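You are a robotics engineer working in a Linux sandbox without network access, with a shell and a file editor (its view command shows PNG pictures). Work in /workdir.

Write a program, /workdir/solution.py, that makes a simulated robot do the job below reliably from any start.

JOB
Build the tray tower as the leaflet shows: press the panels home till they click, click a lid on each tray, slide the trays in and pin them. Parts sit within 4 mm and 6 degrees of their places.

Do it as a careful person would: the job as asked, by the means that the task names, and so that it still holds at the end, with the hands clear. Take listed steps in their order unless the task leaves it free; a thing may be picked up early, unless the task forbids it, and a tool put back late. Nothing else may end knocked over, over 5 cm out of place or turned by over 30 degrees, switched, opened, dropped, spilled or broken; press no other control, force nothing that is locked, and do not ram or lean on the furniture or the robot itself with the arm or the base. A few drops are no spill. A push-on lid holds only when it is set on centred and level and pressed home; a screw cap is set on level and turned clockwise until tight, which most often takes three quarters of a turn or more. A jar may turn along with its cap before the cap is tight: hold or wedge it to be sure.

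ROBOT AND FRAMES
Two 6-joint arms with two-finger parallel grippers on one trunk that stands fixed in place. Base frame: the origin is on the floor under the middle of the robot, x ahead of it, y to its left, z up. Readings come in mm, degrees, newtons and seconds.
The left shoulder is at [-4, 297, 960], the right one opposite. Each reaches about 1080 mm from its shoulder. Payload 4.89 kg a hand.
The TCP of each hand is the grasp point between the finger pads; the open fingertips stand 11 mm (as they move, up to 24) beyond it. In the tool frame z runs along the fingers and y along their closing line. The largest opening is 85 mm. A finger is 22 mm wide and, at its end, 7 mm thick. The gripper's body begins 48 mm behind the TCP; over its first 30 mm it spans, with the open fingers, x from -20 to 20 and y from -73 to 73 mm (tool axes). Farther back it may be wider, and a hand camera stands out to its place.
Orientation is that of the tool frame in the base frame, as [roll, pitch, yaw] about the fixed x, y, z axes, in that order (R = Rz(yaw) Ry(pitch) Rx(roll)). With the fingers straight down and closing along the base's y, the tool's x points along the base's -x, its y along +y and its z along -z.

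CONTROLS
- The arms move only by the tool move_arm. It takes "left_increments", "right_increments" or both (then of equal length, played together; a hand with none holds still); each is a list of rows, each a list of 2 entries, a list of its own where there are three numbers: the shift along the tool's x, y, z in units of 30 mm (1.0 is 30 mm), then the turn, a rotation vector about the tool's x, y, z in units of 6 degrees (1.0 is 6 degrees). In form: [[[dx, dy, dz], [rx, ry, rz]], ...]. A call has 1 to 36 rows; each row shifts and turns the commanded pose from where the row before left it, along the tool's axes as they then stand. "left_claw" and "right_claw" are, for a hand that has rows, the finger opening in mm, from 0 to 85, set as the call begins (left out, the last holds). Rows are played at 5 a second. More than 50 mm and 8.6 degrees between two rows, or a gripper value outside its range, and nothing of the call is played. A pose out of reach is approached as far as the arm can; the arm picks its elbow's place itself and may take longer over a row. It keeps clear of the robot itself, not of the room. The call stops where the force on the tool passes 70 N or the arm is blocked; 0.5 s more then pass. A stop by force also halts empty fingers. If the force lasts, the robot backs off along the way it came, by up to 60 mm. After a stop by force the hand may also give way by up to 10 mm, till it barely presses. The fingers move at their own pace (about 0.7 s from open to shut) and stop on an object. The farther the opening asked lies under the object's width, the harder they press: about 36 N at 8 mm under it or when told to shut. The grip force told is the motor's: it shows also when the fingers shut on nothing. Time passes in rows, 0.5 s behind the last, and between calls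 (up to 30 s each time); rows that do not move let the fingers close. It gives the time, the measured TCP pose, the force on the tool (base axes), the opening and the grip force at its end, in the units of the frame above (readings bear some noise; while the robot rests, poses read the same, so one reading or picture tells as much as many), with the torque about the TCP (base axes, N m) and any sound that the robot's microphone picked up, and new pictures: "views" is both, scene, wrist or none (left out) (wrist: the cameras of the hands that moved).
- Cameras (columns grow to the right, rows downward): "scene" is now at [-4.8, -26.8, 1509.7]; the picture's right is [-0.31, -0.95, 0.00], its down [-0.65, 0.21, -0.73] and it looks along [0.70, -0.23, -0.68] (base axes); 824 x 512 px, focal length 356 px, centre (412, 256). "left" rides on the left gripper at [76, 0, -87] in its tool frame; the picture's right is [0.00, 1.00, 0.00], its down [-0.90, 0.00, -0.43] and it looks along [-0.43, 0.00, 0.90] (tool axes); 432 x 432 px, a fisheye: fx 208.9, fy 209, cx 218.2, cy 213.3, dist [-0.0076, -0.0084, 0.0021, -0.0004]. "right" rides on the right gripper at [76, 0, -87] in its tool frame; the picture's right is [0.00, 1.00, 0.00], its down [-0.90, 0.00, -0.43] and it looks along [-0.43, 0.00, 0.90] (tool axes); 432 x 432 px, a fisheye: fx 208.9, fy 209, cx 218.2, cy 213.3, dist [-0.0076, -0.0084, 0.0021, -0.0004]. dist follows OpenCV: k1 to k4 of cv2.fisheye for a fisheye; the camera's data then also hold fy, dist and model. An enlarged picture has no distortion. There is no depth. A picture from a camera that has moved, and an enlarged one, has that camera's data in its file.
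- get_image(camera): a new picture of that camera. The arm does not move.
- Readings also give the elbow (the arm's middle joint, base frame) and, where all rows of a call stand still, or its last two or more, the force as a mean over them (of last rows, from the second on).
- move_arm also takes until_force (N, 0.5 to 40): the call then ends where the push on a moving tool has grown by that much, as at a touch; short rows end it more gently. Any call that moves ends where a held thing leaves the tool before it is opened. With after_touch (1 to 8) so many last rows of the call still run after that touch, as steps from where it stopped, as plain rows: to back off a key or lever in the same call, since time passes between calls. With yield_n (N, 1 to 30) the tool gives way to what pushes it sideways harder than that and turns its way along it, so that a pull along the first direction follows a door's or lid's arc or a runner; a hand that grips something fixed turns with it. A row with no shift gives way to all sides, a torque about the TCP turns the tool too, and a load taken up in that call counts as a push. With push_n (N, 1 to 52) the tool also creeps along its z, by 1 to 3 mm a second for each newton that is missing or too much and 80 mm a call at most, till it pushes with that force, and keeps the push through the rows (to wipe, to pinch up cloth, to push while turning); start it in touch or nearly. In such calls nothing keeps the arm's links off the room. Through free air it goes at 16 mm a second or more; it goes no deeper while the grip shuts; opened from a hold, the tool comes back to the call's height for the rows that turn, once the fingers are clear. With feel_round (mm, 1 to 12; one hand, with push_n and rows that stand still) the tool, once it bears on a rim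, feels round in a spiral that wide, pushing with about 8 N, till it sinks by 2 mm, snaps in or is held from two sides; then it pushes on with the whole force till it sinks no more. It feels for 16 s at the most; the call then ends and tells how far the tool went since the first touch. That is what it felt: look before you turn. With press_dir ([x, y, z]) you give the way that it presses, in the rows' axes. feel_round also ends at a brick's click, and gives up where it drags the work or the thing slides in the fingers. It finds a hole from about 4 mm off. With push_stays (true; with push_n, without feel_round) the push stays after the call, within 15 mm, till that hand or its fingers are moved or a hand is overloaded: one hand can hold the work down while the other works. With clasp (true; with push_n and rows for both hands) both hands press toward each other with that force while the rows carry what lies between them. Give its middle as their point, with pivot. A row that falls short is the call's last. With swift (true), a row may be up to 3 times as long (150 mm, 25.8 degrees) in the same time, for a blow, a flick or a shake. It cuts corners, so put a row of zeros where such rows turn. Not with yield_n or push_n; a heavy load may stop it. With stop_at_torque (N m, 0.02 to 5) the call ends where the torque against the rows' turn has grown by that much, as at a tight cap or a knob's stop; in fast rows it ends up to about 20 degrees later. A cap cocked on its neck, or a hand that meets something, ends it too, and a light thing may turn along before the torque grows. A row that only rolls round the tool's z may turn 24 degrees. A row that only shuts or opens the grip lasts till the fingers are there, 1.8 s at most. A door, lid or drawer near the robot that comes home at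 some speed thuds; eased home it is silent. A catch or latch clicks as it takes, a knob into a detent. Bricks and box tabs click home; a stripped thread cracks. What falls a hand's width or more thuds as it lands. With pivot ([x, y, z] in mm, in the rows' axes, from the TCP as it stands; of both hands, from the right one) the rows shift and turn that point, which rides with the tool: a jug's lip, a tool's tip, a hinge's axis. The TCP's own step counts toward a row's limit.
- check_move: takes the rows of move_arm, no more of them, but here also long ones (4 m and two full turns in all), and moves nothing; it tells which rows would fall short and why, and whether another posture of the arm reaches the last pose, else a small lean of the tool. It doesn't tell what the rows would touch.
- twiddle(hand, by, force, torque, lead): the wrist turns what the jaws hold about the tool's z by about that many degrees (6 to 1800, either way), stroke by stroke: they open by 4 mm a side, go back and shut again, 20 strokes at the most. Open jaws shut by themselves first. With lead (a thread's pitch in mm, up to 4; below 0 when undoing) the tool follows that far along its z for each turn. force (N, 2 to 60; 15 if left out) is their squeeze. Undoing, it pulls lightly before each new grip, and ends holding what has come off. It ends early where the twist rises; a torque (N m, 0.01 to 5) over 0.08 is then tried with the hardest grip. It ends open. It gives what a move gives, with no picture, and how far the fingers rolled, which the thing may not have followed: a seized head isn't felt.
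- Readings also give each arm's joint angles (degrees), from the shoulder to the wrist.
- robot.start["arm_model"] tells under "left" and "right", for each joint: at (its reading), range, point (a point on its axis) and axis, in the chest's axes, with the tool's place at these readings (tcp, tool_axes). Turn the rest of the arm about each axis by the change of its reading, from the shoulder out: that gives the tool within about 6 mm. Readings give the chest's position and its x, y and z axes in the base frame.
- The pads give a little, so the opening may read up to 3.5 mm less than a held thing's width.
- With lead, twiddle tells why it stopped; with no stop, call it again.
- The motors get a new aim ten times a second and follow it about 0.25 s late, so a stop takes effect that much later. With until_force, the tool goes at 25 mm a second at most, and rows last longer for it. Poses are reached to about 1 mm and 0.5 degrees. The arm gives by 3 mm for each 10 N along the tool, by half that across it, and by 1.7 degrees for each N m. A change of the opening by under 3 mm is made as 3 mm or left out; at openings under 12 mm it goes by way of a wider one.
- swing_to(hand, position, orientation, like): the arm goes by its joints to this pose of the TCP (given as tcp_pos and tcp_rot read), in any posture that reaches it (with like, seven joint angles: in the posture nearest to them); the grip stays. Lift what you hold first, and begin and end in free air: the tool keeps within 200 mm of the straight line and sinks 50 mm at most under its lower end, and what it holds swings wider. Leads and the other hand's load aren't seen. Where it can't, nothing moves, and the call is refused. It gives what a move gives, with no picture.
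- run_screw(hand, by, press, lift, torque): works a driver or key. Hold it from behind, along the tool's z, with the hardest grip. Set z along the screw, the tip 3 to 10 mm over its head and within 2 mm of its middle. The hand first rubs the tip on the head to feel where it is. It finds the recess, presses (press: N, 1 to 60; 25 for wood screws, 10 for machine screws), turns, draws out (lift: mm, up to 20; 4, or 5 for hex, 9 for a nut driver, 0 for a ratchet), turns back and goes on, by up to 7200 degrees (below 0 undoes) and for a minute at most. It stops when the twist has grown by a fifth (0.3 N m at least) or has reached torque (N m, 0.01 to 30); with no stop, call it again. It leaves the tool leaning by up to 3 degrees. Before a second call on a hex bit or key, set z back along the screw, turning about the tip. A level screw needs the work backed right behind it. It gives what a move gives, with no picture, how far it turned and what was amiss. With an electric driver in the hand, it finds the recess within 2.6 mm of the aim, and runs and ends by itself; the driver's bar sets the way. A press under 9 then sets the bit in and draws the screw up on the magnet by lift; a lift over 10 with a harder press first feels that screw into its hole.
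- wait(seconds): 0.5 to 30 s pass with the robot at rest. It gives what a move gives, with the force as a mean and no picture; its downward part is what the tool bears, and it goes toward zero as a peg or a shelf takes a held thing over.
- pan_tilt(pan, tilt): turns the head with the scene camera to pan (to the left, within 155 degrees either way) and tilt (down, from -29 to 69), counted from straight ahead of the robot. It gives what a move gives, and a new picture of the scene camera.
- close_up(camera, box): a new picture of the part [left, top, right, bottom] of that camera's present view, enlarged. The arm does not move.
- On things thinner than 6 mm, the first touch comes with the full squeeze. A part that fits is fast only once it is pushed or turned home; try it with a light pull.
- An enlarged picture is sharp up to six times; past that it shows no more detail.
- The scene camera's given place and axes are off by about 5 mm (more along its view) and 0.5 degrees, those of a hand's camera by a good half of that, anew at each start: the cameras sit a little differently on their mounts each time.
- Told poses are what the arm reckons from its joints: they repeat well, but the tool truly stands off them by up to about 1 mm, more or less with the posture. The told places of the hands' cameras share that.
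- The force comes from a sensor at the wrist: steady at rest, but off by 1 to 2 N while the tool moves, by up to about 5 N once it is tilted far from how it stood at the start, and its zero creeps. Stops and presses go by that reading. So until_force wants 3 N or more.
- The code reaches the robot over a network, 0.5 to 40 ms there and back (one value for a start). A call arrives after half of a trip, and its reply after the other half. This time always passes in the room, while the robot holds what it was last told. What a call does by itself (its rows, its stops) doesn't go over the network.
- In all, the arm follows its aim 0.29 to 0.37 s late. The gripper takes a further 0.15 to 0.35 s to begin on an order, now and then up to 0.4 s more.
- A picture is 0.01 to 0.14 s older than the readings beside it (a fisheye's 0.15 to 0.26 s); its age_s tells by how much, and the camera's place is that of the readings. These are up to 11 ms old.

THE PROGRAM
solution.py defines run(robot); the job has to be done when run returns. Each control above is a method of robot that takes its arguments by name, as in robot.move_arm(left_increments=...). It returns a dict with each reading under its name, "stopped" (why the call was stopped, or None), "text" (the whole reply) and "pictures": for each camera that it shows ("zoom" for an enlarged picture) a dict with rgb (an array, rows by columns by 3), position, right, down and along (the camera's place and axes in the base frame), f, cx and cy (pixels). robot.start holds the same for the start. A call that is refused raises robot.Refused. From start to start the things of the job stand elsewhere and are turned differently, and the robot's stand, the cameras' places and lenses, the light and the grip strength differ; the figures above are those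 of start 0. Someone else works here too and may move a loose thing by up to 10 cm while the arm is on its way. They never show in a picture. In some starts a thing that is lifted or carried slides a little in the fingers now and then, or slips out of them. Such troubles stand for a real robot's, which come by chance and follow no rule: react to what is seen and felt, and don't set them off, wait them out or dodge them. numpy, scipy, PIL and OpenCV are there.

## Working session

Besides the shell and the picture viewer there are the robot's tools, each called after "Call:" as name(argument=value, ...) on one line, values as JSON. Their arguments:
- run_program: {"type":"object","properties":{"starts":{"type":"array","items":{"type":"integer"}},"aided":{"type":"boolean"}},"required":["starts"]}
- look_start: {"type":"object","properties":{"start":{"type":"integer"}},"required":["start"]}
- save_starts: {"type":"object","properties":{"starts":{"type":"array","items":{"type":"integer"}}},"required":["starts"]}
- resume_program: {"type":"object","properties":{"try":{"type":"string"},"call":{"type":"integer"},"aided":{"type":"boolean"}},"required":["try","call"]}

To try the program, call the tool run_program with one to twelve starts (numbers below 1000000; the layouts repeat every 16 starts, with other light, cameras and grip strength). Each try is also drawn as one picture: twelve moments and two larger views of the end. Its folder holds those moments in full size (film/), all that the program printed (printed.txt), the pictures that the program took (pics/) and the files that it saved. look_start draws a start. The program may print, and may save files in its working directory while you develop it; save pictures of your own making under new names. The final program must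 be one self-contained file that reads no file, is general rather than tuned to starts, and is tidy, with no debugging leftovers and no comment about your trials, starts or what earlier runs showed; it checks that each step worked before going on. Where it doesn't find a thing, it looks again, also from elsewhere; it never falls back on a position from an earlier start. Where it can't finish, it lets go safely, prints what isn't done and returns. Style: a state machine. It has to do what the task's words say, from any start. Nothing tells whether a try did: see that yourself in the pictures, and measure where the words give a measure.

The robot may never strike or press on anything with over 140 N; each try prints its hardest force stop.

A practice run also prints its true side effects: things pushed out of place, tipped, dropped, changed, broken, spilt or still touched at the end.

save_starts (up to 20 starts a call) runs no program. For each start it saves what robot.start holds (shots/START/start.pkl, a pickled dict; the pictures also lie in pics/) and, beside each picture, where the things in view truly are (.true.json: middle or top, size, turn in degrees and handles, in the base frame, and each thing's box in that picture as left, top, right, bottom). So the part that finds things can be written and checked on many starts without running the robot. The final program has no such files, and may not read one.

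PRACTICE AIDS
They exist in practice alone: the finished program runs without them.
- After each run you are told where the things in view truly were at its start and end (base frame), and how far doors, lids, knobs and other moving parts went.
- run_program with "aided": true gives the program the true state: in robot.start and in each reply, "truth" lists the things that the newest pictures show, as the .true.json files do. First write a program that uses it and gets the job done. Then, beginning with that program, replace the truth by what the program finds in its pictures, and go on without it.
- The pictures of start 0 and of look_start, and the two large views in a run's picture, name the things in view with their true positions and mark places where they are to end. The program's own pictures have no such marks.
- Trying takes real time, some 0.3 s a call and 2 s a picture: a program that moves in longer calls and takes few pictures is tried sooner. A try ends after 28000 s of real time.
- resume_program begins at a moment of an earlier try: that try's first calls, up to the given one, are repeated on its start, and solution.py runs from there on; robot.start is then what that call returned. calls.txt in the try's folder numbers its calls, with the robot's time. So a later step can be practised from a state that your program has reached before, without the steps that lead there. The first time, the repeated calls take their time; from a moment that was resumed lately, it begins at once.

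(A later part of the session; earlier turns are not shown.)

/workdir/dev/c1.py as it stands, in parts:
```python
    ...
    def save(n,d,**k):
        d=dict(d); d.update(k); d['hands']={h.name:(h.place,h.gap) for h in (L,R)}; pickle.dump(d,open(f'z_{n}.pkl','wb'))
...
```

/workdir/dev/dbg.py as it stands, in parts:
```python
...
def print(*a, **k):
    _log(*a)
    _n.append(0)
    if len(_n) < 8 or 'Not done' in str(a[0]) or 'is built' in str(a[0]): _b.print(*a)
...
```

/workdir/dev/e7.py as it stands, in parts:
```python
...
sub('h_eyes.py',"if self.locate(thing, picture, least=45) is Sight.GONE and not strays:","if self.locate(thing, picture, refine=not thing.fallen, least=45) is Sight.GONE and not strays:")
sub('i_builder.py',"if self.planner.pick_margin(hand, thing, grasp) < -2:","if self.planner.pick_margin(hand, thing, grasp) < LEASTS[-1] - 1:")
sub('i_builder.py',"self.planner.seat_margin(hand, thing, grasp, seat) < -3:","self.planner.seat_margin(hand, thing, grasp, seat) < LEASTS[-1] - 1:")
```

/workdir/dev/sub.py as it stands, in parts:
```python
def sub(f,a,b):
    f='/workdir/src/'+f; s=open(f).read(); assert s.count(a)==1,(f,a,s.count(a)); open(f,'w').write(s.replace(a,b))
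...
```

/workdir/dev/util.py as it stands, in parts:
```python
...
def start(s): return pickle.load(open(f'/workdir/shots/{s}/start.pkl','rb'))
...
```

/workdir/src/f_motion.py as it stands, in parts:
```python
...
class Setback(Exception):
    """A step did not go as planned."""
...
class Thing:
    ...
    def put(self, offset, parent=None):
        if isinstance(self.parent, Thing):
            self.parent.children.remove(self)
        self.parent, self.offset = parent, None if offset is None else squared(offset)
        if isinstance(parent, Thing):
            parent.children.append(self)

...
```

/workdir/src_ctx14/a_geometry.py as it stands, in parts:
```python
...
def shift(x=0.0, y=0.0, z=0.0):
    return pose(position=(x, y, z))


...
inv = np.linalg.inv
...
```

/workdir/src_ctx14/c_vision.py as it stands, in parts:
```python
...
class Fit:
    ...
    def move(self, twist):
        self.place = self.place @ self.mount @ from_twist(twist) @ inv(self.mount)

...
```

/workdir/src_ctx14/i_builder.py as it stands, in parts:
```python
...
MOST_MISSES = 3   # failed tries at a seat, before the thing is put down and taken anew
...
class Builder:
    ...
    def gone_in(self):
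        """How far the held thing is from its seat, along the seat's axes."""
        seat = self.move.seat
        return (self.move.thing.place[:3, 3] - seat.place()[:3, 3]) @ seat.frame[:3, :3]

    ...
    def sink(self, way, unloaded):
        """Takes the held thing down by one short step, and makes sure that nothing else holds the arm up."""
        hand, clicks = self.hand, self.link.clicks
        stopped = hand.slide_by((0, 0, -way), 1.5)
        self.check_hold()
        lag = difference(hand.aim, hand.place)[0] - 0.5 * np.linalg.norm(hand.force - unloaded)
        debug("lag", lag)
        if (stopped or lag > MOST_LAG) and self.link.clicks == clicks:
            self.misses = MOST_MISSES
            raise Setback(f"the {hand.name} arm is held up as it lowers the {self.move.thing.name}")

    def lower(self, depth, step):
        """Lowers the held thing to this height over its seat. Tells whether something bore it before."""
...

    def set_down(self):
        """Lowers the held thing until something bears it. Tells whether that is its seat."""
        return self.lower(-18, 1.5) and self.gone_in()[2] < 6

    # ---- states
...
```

Call:
run_program(starts=[511,512,513,514,515,516,517,518])

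```text
start 511: the program ran to its end; ended at 865 s after 531 calls; force stops 0; side effects: none; picture: runs/051_start511/film.png
truly, at the start (base frame, mm): tower base middle [693.0, 564.0, 749.0], turned -42.0 degrees; green drill tray middle [815.0, 270.0, 747.0], turned -45.0 degrees; yellow drill tray middle [674.0, 319.0, 747.0], turned -1.0 degrees; red drill tray middle [818.0, 146.0, 747.0], turned 142.0 degrees; blue drill tray middle [1038.0, 433.0, 747.0], turned 50.0 degrees; locking pin middle [392.0, 578.0, 815.0], turned -79.0 degrees; teal tower side middle [480.0, 791.0, 822.0], turned -30.0 degrees; tower back middle [552.0, 750.0, 822.0], turned -30.0 degrees; purple tower side middle [624.0, 710.0, 822.0], turned -30.0 degrees; tower top middle [498.0, 499.0, 754.0], turned 113.0 degrees; tray lid middle [873.0, 413.0, 747.0], turned -62.0 degrees; tray lid middle [774.0, 451.0, 747.0], turned -55.0 degrees; tray lid middle [940.0, 271.0, 747.0], turned -18.0 degrees; tray lid middle [599.0, 422.0, 747.0], turned -5.0 degrees; pin block middle [392.0, 578.0, 762.0], turned -79.0 degrees; panel rack middle [552.0, 750.0, 749.0], turned -30.0 degrees
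truly, at the end (base frame, mm): tower base middle [699.0, 568.0, 749.0], turned -42.0 degrees; green drill tray middle [696.0, 565.0, 769.0], turned -42.0 degrees; yellow drill tray middle [697.0, 565.0, 801.0], turned -42.0 degrees; red drill tray middle [696.0, 564.0, 833.0], turned -42.0 degrees; blue drill tray middle [696.0, 564.0, 865.0], turned -41.0 degrees; locking pin middle [665.0, 527.0, 818.0], turned 39.0 degrees; teal tower side middle [684.0, 595.0, 822.0], turned -41.0 degrees; tower back middle [738.0, 612.0, 822.0], turned -42.0 degrees; purple tower side middle [727.0, 557.0, 822.0], turned -42.0 degrees; tower top middle [708.0, 579.0, 904.0], turned -42.0 degrees; tray lid middle [707.0, 576.0, 813.0], turned 138.0 degrees; tray lid middle [705.0, 575.0, 877.0], turned 139.0 degrees; tray lid middle [706.0, 575.0, 845.0], turned 138.0 degrees; tray lid middle [706.0, 576.0, 781.0], turned 138.0 degrees
press: the lid 2 does not click home
pick: the green does not come up
carry: the left hand was stopped on its way: stopped in row 10 (left hand): the held thing left the tool; the commanded pose is now the measured one
pick: the lid 4 is not where it was
pick: the left hand finds no clear way
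pick: the pin does not come up
The tray tower is built and pinned.

start 512: the program ran to its end; ended at 884 s after 534 calls; force stops 0; side effects: none; picture: runs/051_start512/film.png
truly, at the start (base frame, mm): tower base middle [738.0, -205.0, 749.0], turned 90.0 degrees; green drill tray middle [726.0, -479.0, 747.0], turned -80.0 degrees; yellow drill tray middle [698.0, -318.0, 747.0], turned -88.0 degrees; red drill tray middle [711.0, -582.0, 747.0], turned 95.0 degrees; blue drill tray middle [724.0, -393.0, 747.0], turned -87.0 degrees; locking pin middle [689.0, 86.0, 815.0], turned -82.0 degrees; teal tower side middle [848.0, 133.0, 822.0], turned -85.0 degrees; tower back middle [855.0, 51.0, 822.0], turned -85.0 degrees; purple tower side middle [862.0, -31.0, 822.0], turned -85.0 degrees; tower top middle [702.0, -75.0, 754.0], turned 76.0 degrees; tray lid middle [1006.0, -549.0, 747.0], turned -2.0 degrees; tray lid middle [894.0, -189.0, 747.0], turned -97.0 degrees; tray lid middle [918.0, -520.0, 747.0], turned 163.0 degrees; tray lid middle [900.0, -315.0, 747.0], turned -114.0 degrees; pin block middle [689.0, 86.0, 762.0], turned -82.0 degrees; panel rack middle [855.0, 51.0, 749.0], turned -85.0 degrees
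truly, at the end (base frame, mm): tower base middle [763.0, -200.0, 749.0], turned -90.0 degrees; green drill tray middle [760.0, -199.0, 769.0], turned -90.0 degrees; yellow drill tray middle [760.0, -200.0, 801.0], turned -90.0 degrees; red drill tray middle [759.0, -199.0, 833.0], turned -90.0 degrees; blue drill tray middle [760.0, -199.0, 865.0], turned -90.0 degrees; locking pin middle [713.0, -198.0, 818.0], turned -101.0 degrees; teal tower side middle [774.0, -171.0, 822.0], turned -90.0 degrees; tower back middle [822.0, -200.0, 822.0], turned -90.0 degrees; purple tower side middle [773.0, -228.0, 822.0], turned -91.0 degrees; tower top middle [778.0, -200.0, 904.0], turned -90.0 degrees; tray lid middle [775.0, -199.0, 877.0], turned 90.0 degrees; tray lid middle [774.0, -199.0, 845.0], turned -90.0 degrees; tray lid middle [775.0, -200.0, 813.0], turned -90.0 degrees; tray lid middle [775.0, -200.0, 781.0], turned 90.0 degrees
slide: the green tray catches in the tower
carry: the base is not where it was
The tray tower is built and pinned.

start 513: the program ran to its end; ended at 801 s after 502 calls; force stops 0; side effects: none; picture: runs/051_start513/film.png
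truly, at the start (base frame, mm): tower base middle [639.0, 518.0, 749.0], turned -39.0 degrees; green drill tray middle [752.0, 204.0, 747.0], turned -53.0 degrees; yellow drill tray middle [606.0, 316.0, 747.0], turned 149.0 degrees; red drill tray middle [786.0, 77.0, 747.0], turned -31.0 degrees; blue drill tray middle [698.0, 286.0, 747.0], turned -41.0 degrees; locking pin middle [349.0, 574.0, 815.0], turned -17.0 degrees; teal tower side middle [447.0, 773.0, 822.0], turned -53.0 degrees; tower back middle [496.0, 707.0, 822.0], turned -53.0 degrees; purple tower side middle [546.0, 641.0, 822.0], turned -53.0 degrees; tower top middle [459.0, 407.0, 754.0], turned -49.0 degrees; tray lid middle [894.0, 333.0, 747.0], turned -29.0 degrees; tray lid middle [738.0, 452.0, 747.0], turned -38.0 degrees; tray lid middle [980.0, 287.0, 747.0], turned 138.0 degrees; tray lid middle [807.0, 398.0, 747.0], turned -49.0 degrees; pin block middle [349.0, 574.0, 762.0], turned -17.0 degrees; panel rack middle [496.0, 707.0, 749.0], turned -53.0 degrees
truly, at the end (base frame, mm): tower base middle [647.0, 527.0, 749.0], turned -41.0 degrees; green drill tray middle [645.0, 523.0, 769.0], turned -40.0 degrees; yellow drill tray middle [645.0, 524.0, 801.0], turned -40.0 degrees; red drill tray middle [645.0, 523.0, 833.0], turned -41.0 degrees; blue drill tray middle [645.0, 524.0, 865.0], turned -40.0 degrees; locking pin middle [614.0, 487.0, 818.0], turned 56.0 degrees; teal tower side middle [632.0, 553.0, 822.0], turned -41.0 degrees; tower back middle [685.0, 571.0, 822.0], turned -40.0 degrees; purple tower side middle [675.0, 516.0, 822.0], turned -41.0 degrees; tower top middle [657.0, 538.0, 904.0], turned -40.0 degrees; tray lid middle [655.0, 534.0, 781.0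], turned 140.0 degrees; tray lid middle [654.0, 535.0, 877.0], turned 140.0 degrees; tray lid middle [655.0, 535.0, 845.0], turned 139.0 degrees; tray lid middle [655.0, 535.0, 813.0], turned -40.0 degrees
carry: the left hand was stopped on its way: stopped in row 14 (left hand): the held thing left the tool; the commanded pose is now the measured one
check: the green tray stands out of the tower
carry: the lid 4 does not get to its seat
The tray tower is built and pinned.

start 514: the program ran to its end; ended at 689 s after 432 calls; force stops 0; side effects: none; picture: runs/051_start514/film.png
truly, at the start (base frame, mm): tower base middle [773.0, -150.0, 749.0], turned -83.0 degrees; green drill tray middle [601.0, -421.0, 747.0], turned -89.0 degrees; yellow drill tray middle [574.0, -188.0, 747.0], turned 65.0 degrees; red drill tray middle [609.0, -510.0, 747.0], turned -91.0 degrees; blue drill tray middle [585.0, -344.0, 747.0], turned -84.0 degrees; locking pin middle [576.0, 125.0, 815.0], turned -109.0 degrees; teal tower side middle [764.0, 157.0, 822.0], turned -76.0 degrees; tower back middle [785.0, 77.0, 822.0], turned -76.0 degrees; purple tower side middle [805.0, -3.0, 822.0], turned -76.0 degrees; tower top middle [633.0, 22.0, 754.0], turned 93.0 degrees; tray lid middle [753.0, -429.0, 747.0], turned 8.0 degrees; tray lid middle [822.0, -302.0, 747.0], turned -106.0 degrees; tray lid middle [885.0, -514.0, 747.0], turned -180.0 degrees; tray lid middle [874.0, -405.0, 747.0], turned 108.0 degrees; pin block middle [576.0, 125.0, 762.0], turned -109.0 degrees; panel rack middle [785.0, 77.0, 749.0], turned -76.0 degrees
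truly, at the end (base frame, mm): tower base middle [774.0, -151.0, 749.0], turned -84.0 degrees; green drill tray middle [770.0, -151.0, 769.0], turned -84.0 degrees; yellow drill tray middle [770.0, -153.0, 801.0], turned -84.0 degrees; red drill tray middle [770.0, -151.0, 833.0], turned -84.0 degrees; blue drill tray middle [770.0, -152.0, 865.0], turned -84.0 degrees; locking pin middle [723.0, -158.0, 818.0], turned 96.0 degrees; teal tower side middle [781.0, -122.0, 822.0], turned -84.0 degrees; tower back middle [832.0, -145.0, 822.0], turned -84.0 degrees; purple tower side middle [787.0, -179.0, 822.0], turned -84.0 degrees; tower top middle [788.0, -150.0, 904.0], turned -84.0 degrees; tray lid middle [785.0, -150.0, 877.0], turned 97.0 degrees; tray lid middle [785.0, -151.0, 813.0], turned 96.0 degrees; tray lid middle [784.0, -150.0, 845.0], turned -84.0 degrees; tray lid middle [785.0, -150.0, 781.0], turned 96.0 degrees
The tray tower is built and pinned.

start 515: the program ran to its end; ended at 884 s after 576 calls; force stops 0; side effects: none; picture: runs/051_start515/film.png
truly, at the start (base frame, mm): tower base middle [748.0, -346.0, 749.0], turned -84.0 degrees; green drill tray middle [613.0, -580.0, 747.0], turned -86.0 degrees; yellow drill tray middle [583.0, -417.0, 747.0], turned -15.0 degrees; red drill tray middle [701.0, -729.0, 747.0], turned -74.0 degrees; blue drill tray middle [554.0, -700.0, 747.0], turned -9.0 degrees; locking pin middle [689.0, -82.0, 815.0], turned -62.0 degrees; teal tower side middle [808.0, -63.0, 822.0], turned -82.0 degrees; tower back middle [819.0, -145.0, 822.0], turned -82.0 degrees; purple tower side middle [830.0, -227.0, 822.0], turned -82.0 degrees; tower top middle [582.0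, -188.0, 754.0], turned 6.0 degrees; tray lid middle [830.0, -553.0, 747.0], turned -69.0 degrees; tray lid middle [832.0, -461.0, 747.0], turned -85.0 degrees; tray lid middle [842.0, -681.0, 747.0], turned -60.0 degrees; tray lid middle [691.0, -470.0, 747.0], turned -79.0 degrees; pin block middle [689.0, -82.0, 762.0], turned -62.0 degrees
truly, at the end (base frame, mm): tower base middle [755.0, -352.0, 749.0], turned -83.0 degrees; green drill tray middle [752.0, -353.0, 769.0], turned -83.0 degrees; yellow drill tray middle [752.0, -353.0, 801.0], turned -83.0 degrees; red drill tray middle [752.0, -352.0, 833.0], turned -83.0 degrees; blue drill tray middle [752.0, -353.0, 865.0], turned -83.0 degrees; locking pin middle [706.0, -359.0, 818.0], turned 157.0 degrees; teal tower side middle [762.0, -322.0, 822.0], turned -83.0 degrees; tower back middle [814.0, -345.0, 822.0], turned -83.0 degrees; purple tower side middle [769.0, -379.0, 822.0], turned -83.0 degrees; tower top middle [770.0, -350.0, 904.0], turned -83.0 degrees; tray lid middle [767.0, -351.0, 813.0], turned 97.0 degrees; tray lid middle [767.0, -351.0, 877.0], turned 97.0 degrees; tray lid middle [767.0, -350.0, 845.0], turned -83.0 degrees; tray lid middle [767.0, -351.0, 781.0], turned 97.0 degrees
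carry: the right hand was stopped on its way: stopped in row 17 (right hand): the held thing left the tool; the commanded pose is now the measured one
press: the lid 3 does not click home
pick: the pin does not come up
The tray tower is built and pinned.

start 516: the program ran to its end; ended at 678 s after 443 calls; force stops 0; side effects: none; picture: runs/051_start516/film.png
truly, at the start (base frame, mm): tower base middle [748.0, -194.0, 749.0], turned -82.0 degrees; green drill tray middle [667.0, -485.0, 747.0], turned -90.0 degrees; yellow drill tray middle [580.0, -274.0, 747.0], turned 76.0 degrees; red drill tray middle [595.0, -568.0, 747.0], turned 94.0 degrees; blue drill tray middle [616.0, -405.0, 747.0], turned -98.0 degrees; locking pin middle [657.0, 82.0, 815.0], turned -71.0 degrees; teal tower side middle [805.0, 99.0, 822.0], turned -79.0 degrees; tower back middle [820.0, 18.0, 822.0], turned -79.0 degrees; purple tower side middle [835.0, -64.0, 822.0], turned -79.0 degrees; tower top middle [654.0, -47.0, 754.0], turned 111.0 degrees; tray lid middle [864.0, -476.0, 747.0], turned -92.0 degrees; tray lid middle [742.0, -313.0, 747.0], turned -87.0 degrees; tray lid middle [818.0, -567.0, 747.0], turned -124.0 degrees; tray lid middle [889.0, -401.0, 747.0], turned -86.0 degrees; pin block middle [657.0, 82.0, 762.0], turned -71.0 degrees; panel rack middle [820.0, 18.0, 749.0], turned -79.0 degrees
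truly, at the end (base frame, mm): tower base middle [752.0, -192.0, 749.0], turned -84.0 degrees; green drill tray middle [748.0, -192.0, 769.0], turned -84.0 degrees; yellow drill tray middle [748.0, -192.0, 801.0], turned -84.0 degrees; red drill tray middle [748.0, -193.0, 833.0], turned -84.0 degrees; blue drill tray middle [747.0, -193.0, 865.0], turned -85.0 degrees; locking pin middle [700.0, -196.0, 818.0], turned -83.0 degrees; teal tower side middle [759.0, -163.0, 822.0], turned -84.0 degrees; tower back middle [810.0, -186.0, 822.0], turned -83.0 degrees; purple tower side middle [765.0, -219.0, 822.0], turned -84.0 degrees; tower top middle [766.0, -191.0, 904.0], turned -84.0 degrees; tray lid middle [762.0, -190.0, 781.0], turned -83.0 degrees; tray lid middle [762.0, -191.0, 845.0], turned -84.0 degrees; tray lid middle [762.0, -191.0, 877.0], turned -85.0 degrees; tray lid middle [763.0, -190.0, 813.0], turned -84.0 degrees
The tray tower is built and pinned.

start 517: the program ran to its end; ended at 1206 s after 712 calls; force stops 0; side effects: none; picture: runs/051_start517/film.png
truly, at the start (base frame, mm): tower base middle [797.0, -143.0, 749.0], turned -90.0 degrees; green drill tray middle [694.0, -458.0, 747.0], turned -86.0 degrees; yellow drill tray middle [629.0, -237.0, 747.0], turned 83.0 degrees; red drill tray middle [692.0, -565.0, 747.0], turned 82.0 degrees; blue drill tray middle [656.0, -375.0, 747.0], turned -88.0 degrees; locking pin middle [611.0, 64.0, 815.0], turned -106.0 degrees; teal tower side middle [891.0, 140.0, 822.0], turned -97.0 degrees; tower back middle [881.0, 58.0, 822.0], turned -97.0 degrees; purple tower side middle [871.0, -23.0, 822.0], turned -97.0 degrees; tower top middle [638.0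, -109.0, 754.0], turned -151.0 degrees; tray lid middle [986.0, -352.0, 747.0], turned 126.0 degrees; tray lid middle [868.0, -245.0, 747.0], turned -89.0 degrees; tray lid middle [870.0, -497.0, 747.0], turned -146.0 degrees; tray lid middle [827.0, -355.0, 747.0], turned -113.0 degrees; pin block middle [611.0, 64.0, 762.0], turned -106.0 degrees
truly, at the end (base frame, mm): tower base middle [806.0, -134.0, 749.0], turned -92.0 degrees; green drill tray middle [802.0, -134.0, 769.0], turned -92.0 degrees; yellow drill tray middle [802.0, -135.0, 801.0], turned -92.0 degrees; red drill tray middle [802.0, -134.0, 833.0], turned -92.0 degrees; blue drill tray middle [802.0, -135.0, 865.0], turned -91.0 degrees; locking pin middle [755.0, -132.0, 818.0], turned 87.0 degrees; teal tower side middle [817.0, -106.0, 822.0], turned -92.0 degrees; tower back middle [864.0, -136.0, 822.0], turned -92.0 degrees; purple tower side middle [815.0, -163.0, 822.0], turned -92.0 degrees; tower top middle [820.0, -135.0, 904.0], turned -92.0 degrees; tray lid middle [817.0, -134.0, 781.0], turned 88.0 degrees; tray lid middle [817.0, -135.0, 845.0], turned -92.0 degrees; tray lid middle [817.0, -135.0, 877.0], turned -91.0 degrees; tray lid middle [817.0, -135.0, 813.0], turned -92.0 degrees
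lay: the red does not come to rest where it is put down
lay: the red does not come to rest where it is put down
lay: the red does not come to rest where it is put down
lay: the red does not come to rest where it is put down
lay: the red does not come to rest where it is put down
lay: the red does not come to rest where it is put down
lay: the red does not come to rest where it is put down
lay: the red does not come to rest where it is put down
lay: the red does not come to rest where it is put down
lay: the red does not come to rest where it is put down
lay: the red does not come to rest where it is put down
lay: the red does not come to rest where it is put down
lay: the red does not come to rest where it is put down
lay: the red does not come to rest where it is put down
lay: the red does not come to rest where it is put down
lay: the red does not come to rest where it is put down
lay: the red does not come to rest where it is put down
lay: the red does not come to rest where it is put down
lay: the red does not come to rest where it is put down
The tray tower is built and pinned.

start 518: the program ran to its end; ended at 661 s after 435 calls; force stops 0; side effects: none; picture: runs/051_start518/film.png
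truly, at the start (base frame, mm): tower base middle [823.0, -223.0, 749.0], turned -109.0 degrees; green drill tray middle [729.0, -535.0, 747.0], turned -90.0 degrees; yellow drill tray middle [638.0, -321.0, 747.0], turned 134.0 degrees; red drill tray middle [700.0, -637.0, 747.0], turned -87.0 degrees; blue drill tray middle [678.0, -445.0, 747.0], turned 81.0 degrees; locking pin middle [690.0, 30.0, 815.0], turned -63.0 degrees; teal tower side middle [867.0, 79.0, 822.0], turned -93.0 degrees; tower back middle [864.0, -3.0, 822.0], turned -93.0 degrees; purple tower side middle [860.0, -86.0, 822.0], turned -93.0 degrees; tower top middle [639.0, -96.0, 754.0], turned -108.0 degrees; tray lid middle [898.0, -532.0, 747.0], turned -94.0 degrees; tray lid middle [795.0, -361.0, 747.0], turned 97.0 degrees; tray lid middle [913.0, -624.0, 747.0], turned -105.0 degrees; tray lid middle [815.0, -450.0, 747.0], turned -86.0 degrees; pin block middle [690.0, 30.0, 762.0], turned -63.0 degrees
truly, at the end (base frame, mm): tower base middle [834.0, -224.0, 749.0], turned -110.0 degrees; green drill tray middle [830.0, -222.0, 769.0], turned -110.0 degrees; yellow drill tray middle [830.0, -224.0, 801.0], turned -110.0 degrees; red drill tray middle [831.0, -222.0, 833.0], turned -110.0 degrees; blue drill tray middle [831.0, -223.0, 865.0], turned -110.0 degrees; locking pin middle [786.0, -206.0, 818.0], turned -110.0 degrees; teal tower side middle [853.0, -201.0, 822.0], turned -110.0 degrees; tower back middle [889.0, -244.0, 822.0], turned -110.0 degrees; purple tower side middle [834.0, -254.0, 822.0], turned -110.0 degrees; tower top middle [848.0, -229.0, 904.0], turned -110.0 degrees; tray lid middle [844.0, -228.0, 781.0], turned -110.0 degrees; tray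 lid middle [845.0, -228.0, 877.0], turned -110.0 degrees; tray lid middle [845.0, -227.0, 845.0], turned -110.0 degrees; tray lid middle [844.0, -229.0, 813.0], turned -110.0 degrees
carry: the right hand was stopped on its way: stopped in row 5 (right hand): the held thing left the tool; the commanded pose is now the measured one
The tray tower is built and pinned.
```

View /workdir/runs/051_start517/film.png

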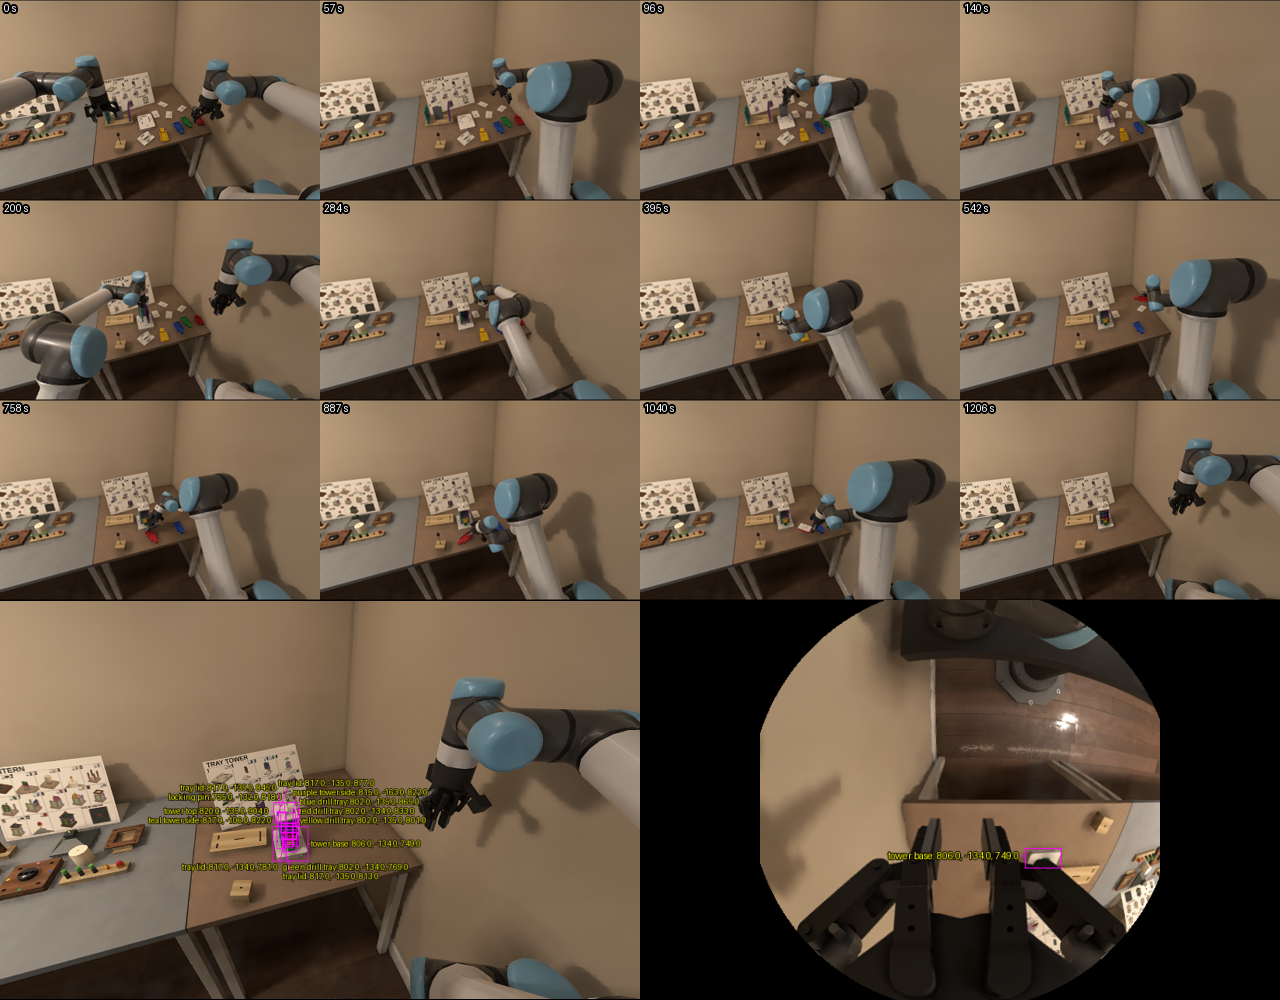

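```bash
cd /workdir && ls runs/051_start517 runs/051_start517/film; ls runs/051_start517/pics | grep png | tr '\n' ' ' | cut -c1-3000; cat dev/res.py | head -60; cat dev/dbg.py
```

```text
runs/051_start517:
calls.txt
film
film.png
pics
printed.txt
solution.py

runs/051_start517/film:
00_0s.png
01_57s.png
02_96s.png
03_140s.png
04_200s.png
05_284s.png
06_395s.png
07_542s.png
08_758s.png
09_887s.png
10_1040s.png
11_1206s.png
000_left.png 000_right.png 000_scene.png 001_scene.png 002_left.png 003_right.png 008_zoom.png 011_zoom.png 013_zoom.png 016_zoom.png 018_zoom.png 021_zoom.png 023_right.png 026_right.png 030_zoom.png 044_zoom.png 046_zoom.png 058_zoom.png 061_zoom.png 074_zoom.png 077_zoom.png 094_zoom.png 100_zoom.png 102_zoom.png 105_zoom.png 107_zoom.png 110_zoom.png 113_zoom.png 123_zoom.png 125_zoom.png 141_zoom.png 146_zoom.png 159_zoom.png 161_zoom.png 174_zoom.png 176_zoom.png 188_zoom.png 190_zoom.png 192_zoom.png 207_zoom.png 210_zoom.png 221_zoom.png 236_zoom.png 239_zoom.png 250_zoom.png 253_zoom.png 255_zoom.png 263_zoom.png 272_zoom.png 274_zoom.png 286_zoom.png 288_zoom.png 290_zoom.png 304_zoom.png 306_zoom.png 314_zoom.png 317_zoom.png 319_zoom.png 327_zoom.png 336_zoom.png 339_zoom.png 351_zoom.png 364_right.png 366_zoom.png 374_right.png 376_zoom.png 389_right.png 391_zoom.png 404_right.png 406_zoom.png 415_right.png 417_zoom.png 430_right.png 431_zoom.png 434_zoom.png 443_right.png 445_zoom.png 458_right.png 460_zoom.png 472_right.png 474_zoom.png 487_right.png 489_zoom.png 497_right.png 499_zoom.png 512_right.png 514_zoom.png 522_right.png 524_zoom.png 533_right.png 534_zoom.png 536_zoom.png 549_right.png 551_zoom.png 564_right.png 566_zoom.png 578_right.png 580_zoom.png 589_right.png 591_zoom.png 603_right.png 605_zoom.png 616_zoom.png 619_zoom.png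 630_zoom.png 632_zoom.png 634_zoom.png 647_zoom.png 649_zoom.png 661_zoom.png 663_zoom.png 665_zoom.png 673_zoom.png 680_zoom.png 682_zoom.png 693_zoom.png 695_zoom.png 698_zoom.png 709_zoom.png 711_zoom.png 722_zoom.png 724_zoom.png 726_zoom.png 734_zoom.png 743_zoom.png 745_zoom.png 756_zoom.png 766_zoom.png 


# dev: begin from a resumed moment
STEPS = ("back",)
def run(robot):
    start = robot.start
    start.setdefault('arm_model', {"left": {"at": [-26.92, -19.56, 0.0, 114.77, 95.26, 89.99, -27.03], "range": [[-170.0, 170.0], [-95.0, 112.0], [0.0, 0.0], [2.0, 164.0], [-66.0, 273.0], [-170.0, 170.0], [-175.0, 175.0]], "point": [[60.0, 420.0, 0.0], [122.5, 296.9, 0.0], [122.5, 296.9, 0.0], [-63.7, 349.3, 400.5], [284.4, 526.1, 364.9], [341.9, 412.8, 364.9], [431.1, 458.1, 264.9]], "axis": [[0.0, 0.0, -1.0], [-0.4527, 0.8917, 0.0], [0.0, 0.0, 0.0], [-0.4527, 0.8917, 0.0], [0.4527, -0.8917, 0.0], [0.8917, 0.4527, 0.0008], [-0.0007, -0.0002, 1.0]], "slides": [False, False, False, False, False, False, False], "tcp": [431.2, 458.2, 122.9], "tool_axes": [[-1.0, 0.002, -0.0007], [0.002, 1.0, 0.0002], [0.0007, 0.0002, -1.0]]}, "right": {"at": [38.48, 18.97, 0.0, 77.09, 96.1, 90.01, 38.45], "range": [[-170.0, 170.0], [-95.0, 112.0], [0.0, 0.0], [2.0, 164.0], [-66.0, 273.0], [-170.0, 170.0], [-175.0, 175.0]], "point": [[60.0, -420.0, 0.0], [-25.9, -312.0, 0.0], [-25.9, -312.0, 0.0], [163.8, -328.6, 401.9], [469.0, -86.0, 360.6], [390.0, 13.4, 360.6], [468.3, 75.7, 260.6]], "axis": [[0.0, 0.0, 1.0], [-0.6222, 0.7829, 0.0], [0.0, 0.0, 0.0], [-0.6222, 0.7829, 0.0], [0.6222, -0.7829, 0.0], [-0.7829, -0.6222, -0.0008], [0.0007, 0.0004, -1.0]], "slides": [False, False, False, False, False, False, False], "tcp": [468.4, 75.7, 118.6], "tool_axes": [[-1.0, -0.0006, -0.0007], [-0.0005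, 1.0, 0.0004], [0.0007, 0.0004, -1.0]]}})
    start['pictures'] = {c: robot.get_image(camera=c)['pictures'][c] for c in ('scene', 'left', 'right')}
    b = Builder(robot); h = b.hands[0]; where = h.place[:3, 3]; _log('at', where)
    h.play(line(h.aim, shift(z=1150 - where[2]) @ h.aim, 20))
    start.update(b.link.reading); start['pictures'] = {c: robot.get_image(camera=c)['pictures'][c] for c in ('scene', 'left', 'right')}
    b = Builder(robot); take = b.take_up
    def take_up(hand):
        first = not hand.calibrated; take(hand); back = b.parts['back']
        if first and not back.known: back.last = shift(740, 500, 800); back.losses = 1; b.focus = back.last[:3, 3]
    b.take_up = take_up
    b.run()


import pickle, time as _t
np.set_printoptions(precision=2, suppress=True, linewidth=220)
_n = [0]
import builtins as _b
def _log(*a):
    with open('log.txt', 'a') as f: _b.print(*a, file=f)
def print(*a, **k):
    _log(*a)
    _n.append(0)
    if len(_n) < 8 or 'Not done' in str(a[0]) or 'is built' in str(a[0]): _b.print(*a)
_truth=[None]
_NAMES={'back':'tower back','purple':'purple tower side','teal':'teal tower side','top':'tower top','pin':'locking pin','base':'tower base','lid':'tray lid',**{c:c+' drill tray' for c in TRAYS}}
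def _miss(name, place):
    k=name.split()[0]; w=SHAPES[k].wire; c=apply(place,(w.min(0)+w.max(0))/2)
    ts=[t for t in (_truth[0] or []) if t['name']==_NAMES[k]]
    if not ts: return None,None
    t=min(ts,key=lambda t:np.linalg.norm(t['centre']-c)); return t['centre']-c,t
def debug(*a, fit=None, held=None):
    if held is not None and _truth[0]:
        d0,t=_miss(a[1],held[0]@held[1]); d1,_=_miss(a[1],fit.place)
        if t: a+=('TRUE-prior',(d0@held[0][:3,:3]).round(1),'-fit',(d1@held[0][:3,:3]).round(1),'tilt',t['tilt'],round(float(slant(fit.place)),1))
    tag = ''
    if fit is not None:
        pic = fit.pictures[0]
        if not hasattr(pic, 'tag'):
            _n[0] += 1; pic.tag = _n[0]; pic.fits = []
        pic.fits.append(dict(name=a[:2], place=fit.place, members=[(next((k for k, v in SHAPES.items() if v is s), None) or next(k + '*' for k, v in FALLEN_SHAPES.items() if v is s), o) for s, o in fit.members],
                             blockers=[(b.frame, b.half) for b in fit.blockers], play=fit.play, mount=fit.mount, prior=getattr(fit, 'prior', None), held=held, truth=_truth[0]))
        d = {k: v for k, v in pic.__dict__.items() if k != 'boxes'}
        d['rgb'] = pic.rgb.astype('uint8'); d['boxes'] = [(b.frame, b.half) for b in pic.boxes]
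        pickle.dump(d, open(f'f{pic.tag:03d}.pkl', 'wb')); tag = f'#{pic.tag}.{len(pic.fits)-1}'
    _log('  ', *[f'{x:.2f}' if isinstance(x, (float, np.floating)) else x for x in a], tag)
_fi = Fit.__init__
def _init(self, members, place, *a, **k):
    self.prior = place; _fi(self, members, place, *a, **k)
Fit.__init__ = _init
_call = Link.call
def _c(self, control, **k):
    r = _call(self, control, **k)
    if r.get('clock', 0) > 3500: raise SystemExit('runaway')
    if r.get('truth'): _truth[0]=r['truth']['things'] if isinstance(r['truth'],dict) else r['truth']
    ex = [l for l in r['text'].split('\n') if l.startswith('heard')]
    if ex or (r.get('stopped') and 'until_force' not in k): _log('     *', control, r.get('stopped'), ex)
    if 'blocked' in str(r.get('stopped')): _log(r['text']); pickle.dump((k, {a: b for a, b in r.items() if a != 'pictures'}), open(f'b{len(_n):03d}.pkl', 'wb'))
    return r
Link.call = _c
_nm = Planner.next_move
def _next(self, name):
    m = _nm(self, name); _n[0] += 1
    st = {t.name: dict(offset=t.offset, parent=t.parent and t.parent.name, doubt=t.doubt, fallen=t.fallen, fitted=t.fitted, last=t.last) for t in self.room.things + [self.room.table]}
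    pickle.dump((name, st, [(h.rest, h.aim, h.calibrated, h.usable) for h in self.hands], self.favourite.name), open(f'p{_n[0]:03d}.pkl', 'wb'))
    if m is None: _log('   noplan', f'p{_n[0]:03d}')
    return m
Planner.next_move = _next
```

```bash
cd /workdir && sed -n '295,345p' runs/051_start517/calls.txt | tr '\n' ';' ; python3 - <<'EOF'
from PIL import Image, ImageDraw
names="336_zoom 339_zoom 351_zoom 364_right 366_zoom 376_zoom 391_zoom 417_zoom 514_zoom 605_zoom 616_zoom 619_zoom".split()
W=400
m=Image.new('RGB',(4*W,3*W))
for i,n in enumerate(names):
    im=Image.open(f'runs/051_start517/pics/{n}.png').convert('RGB'); im.thumbnail((W,W)); 
    ImageDraw.Draw(im).text((3,3),n,fill='yellow')
    m.paste(im,((i%4)*W,(i//4)*W))
m.save('m0.png')
EOF
```

```text
295 500.7 s move_arm;296 501.9 s move_arm;297 502.0 s close_up;298 504.9 s move_arm;299 509.6 s move_arm;300 509.7 s close_up;301 511.0 s move_arm;302 513.4 s move_arm;303 514.5 s move_arm;304 515.6 s move_arm;305 516.6 s move_arm;306 517.7 s move_arm;307 518.8 s move_arm;308 520.2 s move_arm;309 522.5 s move_arm;310 526.2 s move_arm;311 526.2 s close_up;312 528.4 s move_arm;313 529.5 s move_arm;314 530.6 s move_arm;315 531.6 s move_arm;316 532.7 s move_arm;317 534.2 s move_arm;318 535.6 s move_arm;319 537.1 s move_arm;320 538.8 s move_arm;321 542.0 s move_arm;322 544.1 s move_arm;323 544.2 s get_image;324 546.8 s move_arm;325 546.8 s close_up;326 548.9 s move_arm;327 550.4 s move_arm;328 551.9 s move_arm;329 553.3 s move_arm;330 555.0 s move_arm;331 558.3 s move_arm;332 561.3 s move_arm;333 561.4 s get_image;334 564.4 s move_arm;335 564.5 s close_up;336 566.5 s move_arm;337 567.6 s move_arm;338 568.7 s move_arm;339 569.8 s move_arm;340 570.8 s move_arm;341 572.3 s move_arm;342 573.8 s move_arm;343 575.2 s move_arm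;344 576.9 s move_arm;345 580.2 s move_arm;
```

View /workdir/m0.png

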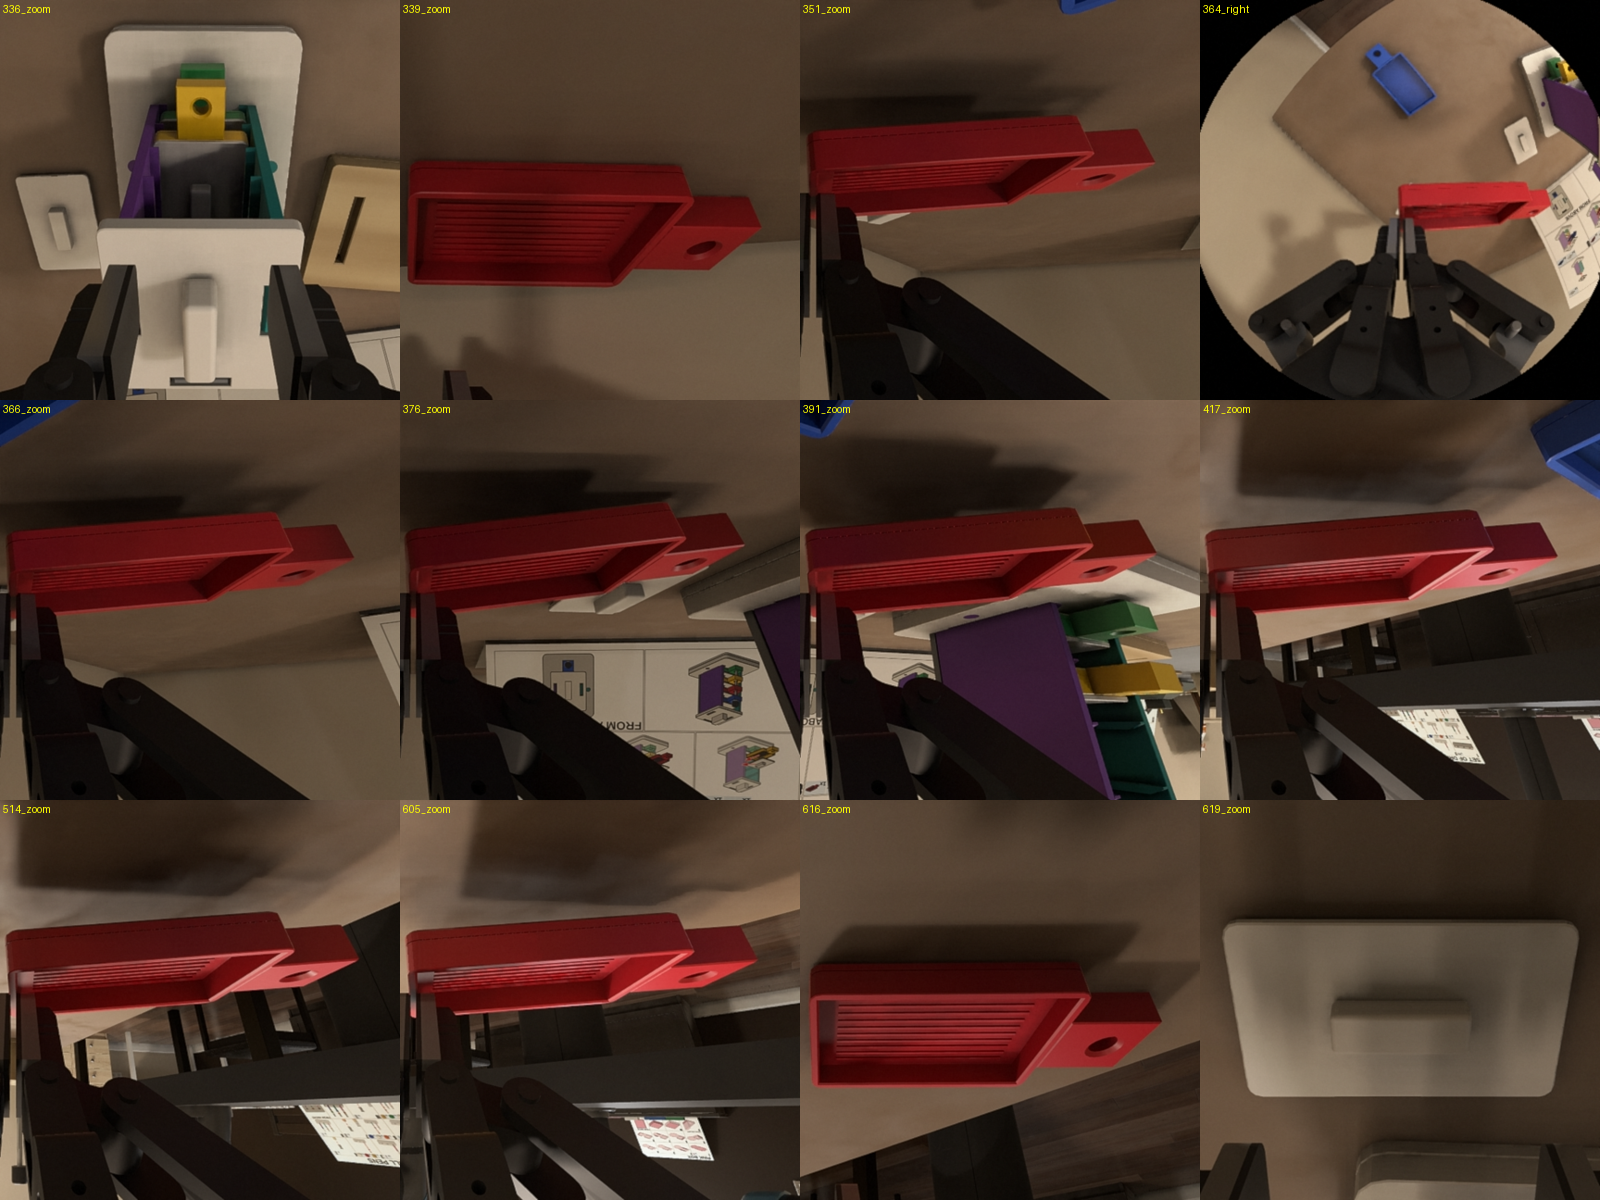

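```bash
cd /workdir && cat > solution.py <<'EOF'
import numpy as np
from scipy.spatial.transform import Rotation
def run(robot):
    r = robot.start
    print(r['right_tcp_pos'], r['right_tcp_rot'], r['right_ft_force'], r['right_finger_gap'])
    R = Rotation.from_euler('xyz', r['right_tcp_rot'], degrees=True).as_matrix()
    d = R.T @ np.array([0, 0, -1.0])
    r = robot.move_arm(right_increments=[[(d * 5 / 30).tolist(), [0, 0, 0]]] * 3 + [[[0, 0, 0], [0, 0, 0]]])
    f0 = np.array(r['right_ft_force']); z0 = robot.start['right_tcp_pos'][2] - 35
    for i in range(18):
        r = robot.move_arm(right_increments=[[(d * 1.5 / 30).tolist(), [0, 0, 0]], [[0, 0, 0], [0, 0, 0]]])
        f = np.array(r['right_ft_force']) - f0
        print(round(r['right_tcp_pos'][2] - z0, 1), f.round(1), r['right_ft_torque'], r['right_finger_gap'])
        if f[2] > 20: break
EOF
```

```text
(no output)
```

Call:
resume_program(try="051_start517", call=325)

```text
start 517: the program ran to its end; ended at 563 s after 15 calls; force stops 0; side effects: tower tray red is still touched; picture: runs/052_start517/film.png
truly, at the start (base frame, mm): tower base middle [797.0, -143.0, 749.0], turned -90.0 degrees; green drill tray middle [694.0, -458.0, 747.0], turned -86.0 degrees; yellow drill tray middle [629.0, -237.0, 747.0], turned 83.0 degrees; red drill tray middle [692.0, -565.0, 747.0], turned 82.0 degrees; blue drill tray middle [656.0, -375.0, 747.0], turned -88.0 degrees; locking pin middle [611.0, 64.0, 815.0], turned -106.0 degrees; teal tower side middle [891.0, 140.0, 822.0], turned -97.0 degrees; tower back middle [881.0, 58.0, 822.0], turned -97.0 degrees; purple tower side middle [871.0, -23.0, 822.0], turned -97.0 degrees; tower top middle [638.0, -109.0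, 754.0], turned -151.0 degrees; tray lid middle [986.0, -352.0, 747.0], turned 126.0 degrees; tray lid middle [868.0, -245.0, 747.0], turned -89.0 degrees; tray lid middle [870.0, -497.0, 747.0], turned -146.0 degrees; tray lid middle [827.0, -355.0, 747.0], turned -113.0 degrees; pin block middle [611.0, 64.0, 762.0], turned -106.0 degrees
truly, at the end (base frame, mm): tower base middle [803.0, -134.0, 749.0], turned -92.0 degrees; green drill tray middle [799.0, -134.0, 769.0], turned -91.0 degrees; yellow drill tray middle [799.0, -135.0, 801.0], turned -92.0 degrees; red drill tray middle [790.0, -366.0, 747.0], turned 143.0 degrees; blue drill tray middle [656.0, -375.0, 747.0], turned -88.0 degrees; locking pin middle [611.0, 64.0, 815.0], turned -106.0 degrees; teal tower side middle [814.0, -106.0, 822.0], turned -92.0 degrees; tower back middle [861.0, -136.0, 822.0], turned -91.0 degrees; purple tower side middle [812.0, -163.0, 822.0], turned -92.0 degrees; tower top middle [817.0, -135.0, 904.0], turned -92.0 degrees; tray lid middle [814.0, -134.0, 781.0], turned 89.0 degrees; tray lid middle [868.0, -245.0, 747.0], turned -89.0 degrees; tray lid middle [870.0, -497.0, 747.0], turned -146.0 degrees; tray lid middle [814.0, -136.0, 813.0], turned -92.0 degrees
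[749.7, -406.7, 804.2] [179.9, 39.8, 142.9] [-2.9, -0.1, -1.6] 3.3
19.0 [-0.2  0.2 -0.1] [-0.11, -0.38, 0.17] 3.3
17.0 [0.5 0.  0.4] [-0.05, -0.27, 0.13] 3.3
15.8 [0.2 0.4 0.4] [-0.09, -0.34, 0.13] 3.3
13.8 [0.  0.2 0.5] [-0.05, -0.36, 0.16] 3.3
12.7 [ 0.1 -0.1  0.2] [-0.04, -0.37, 0.17] 3.3
10.7 [-0.1  0.   0.9] [-0.03, -0.35, 0.16] 3.0
9.5 [-0.1 -0.2  0.6] [-0.03, -0.37, 0.17] 3.0
8.2 [ 0.  -0.3  2.8] [-0.02, -0.37, 0.19] 3.0
8.2 [-0.5 -0.3  5.4] [-0.15, -0.5, 0.18] 3.0
8.2 [-1.3 -0.6  7.5] [-0.1, -0.48, 0.23] 3.0
8.2 [-1.4 -0.6 11.6] [-0.1, -0.37, 0.17] 3.0
8.2 [-1.9 -1.2 16. ] [-0.04, -0.33, 0.19] 3.0
8.1 [-2.5 -1.3 17.7] [-0.08, -0.39, 0.2] 3.0
8.1 [-2.8 -1.1 21.7] [-0.16, -0.42, 0.17] 3.0
```

```bash
cd /workdir/dev && cat > /tmp/e.py <<'EOF'
from sub import *
sub('i_builder.py','''    def set_down(self):
        """Lowers the held thing until something bears it. Tells whether that is its seat."""
        return self.lower(-18, 1.5) and self.gone_in()[2] < 6
''','''    def set_down(self):
        """Lowers the held thing until something bears it. Tells whether that is its seat."""
        return self.lower(-18, 1.5) and self.gone_in()[2] < (6 if self.move.seat.parent else 12)
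''')
sub('i_builder.py','''            self.misses = MOST_MISSES
            raise Setback(f"the {thing.name} does not come to rest''','''            if not seat.parent:   # it may hang lower in the fingers than the pictures tell
                thing.put(inv(hand.place) @ shift(z=-self.gone_in()[2]) @ thing.place, hand)
            self.misses = MOST_MISSES
            raise Setback(f"the {thing.name} does not come to rest''')
EOF
PYTHONPATH=. python3 /tmp/e.py && cd .. && python3 dev/final.py && grep -n "debug\|induced\|DROP" solution.py | head; python3 -c "import solution; print('ok')"; cp solution.py dev/sol_053.py; rm -rf src_ctx14; cp -r src src_ctx14
```

```text
once: ['check', 'numpy', 'press', 'slide', 'thread']
unused in guesses {'score'}
undefined: set() 2650 lines
ok
```

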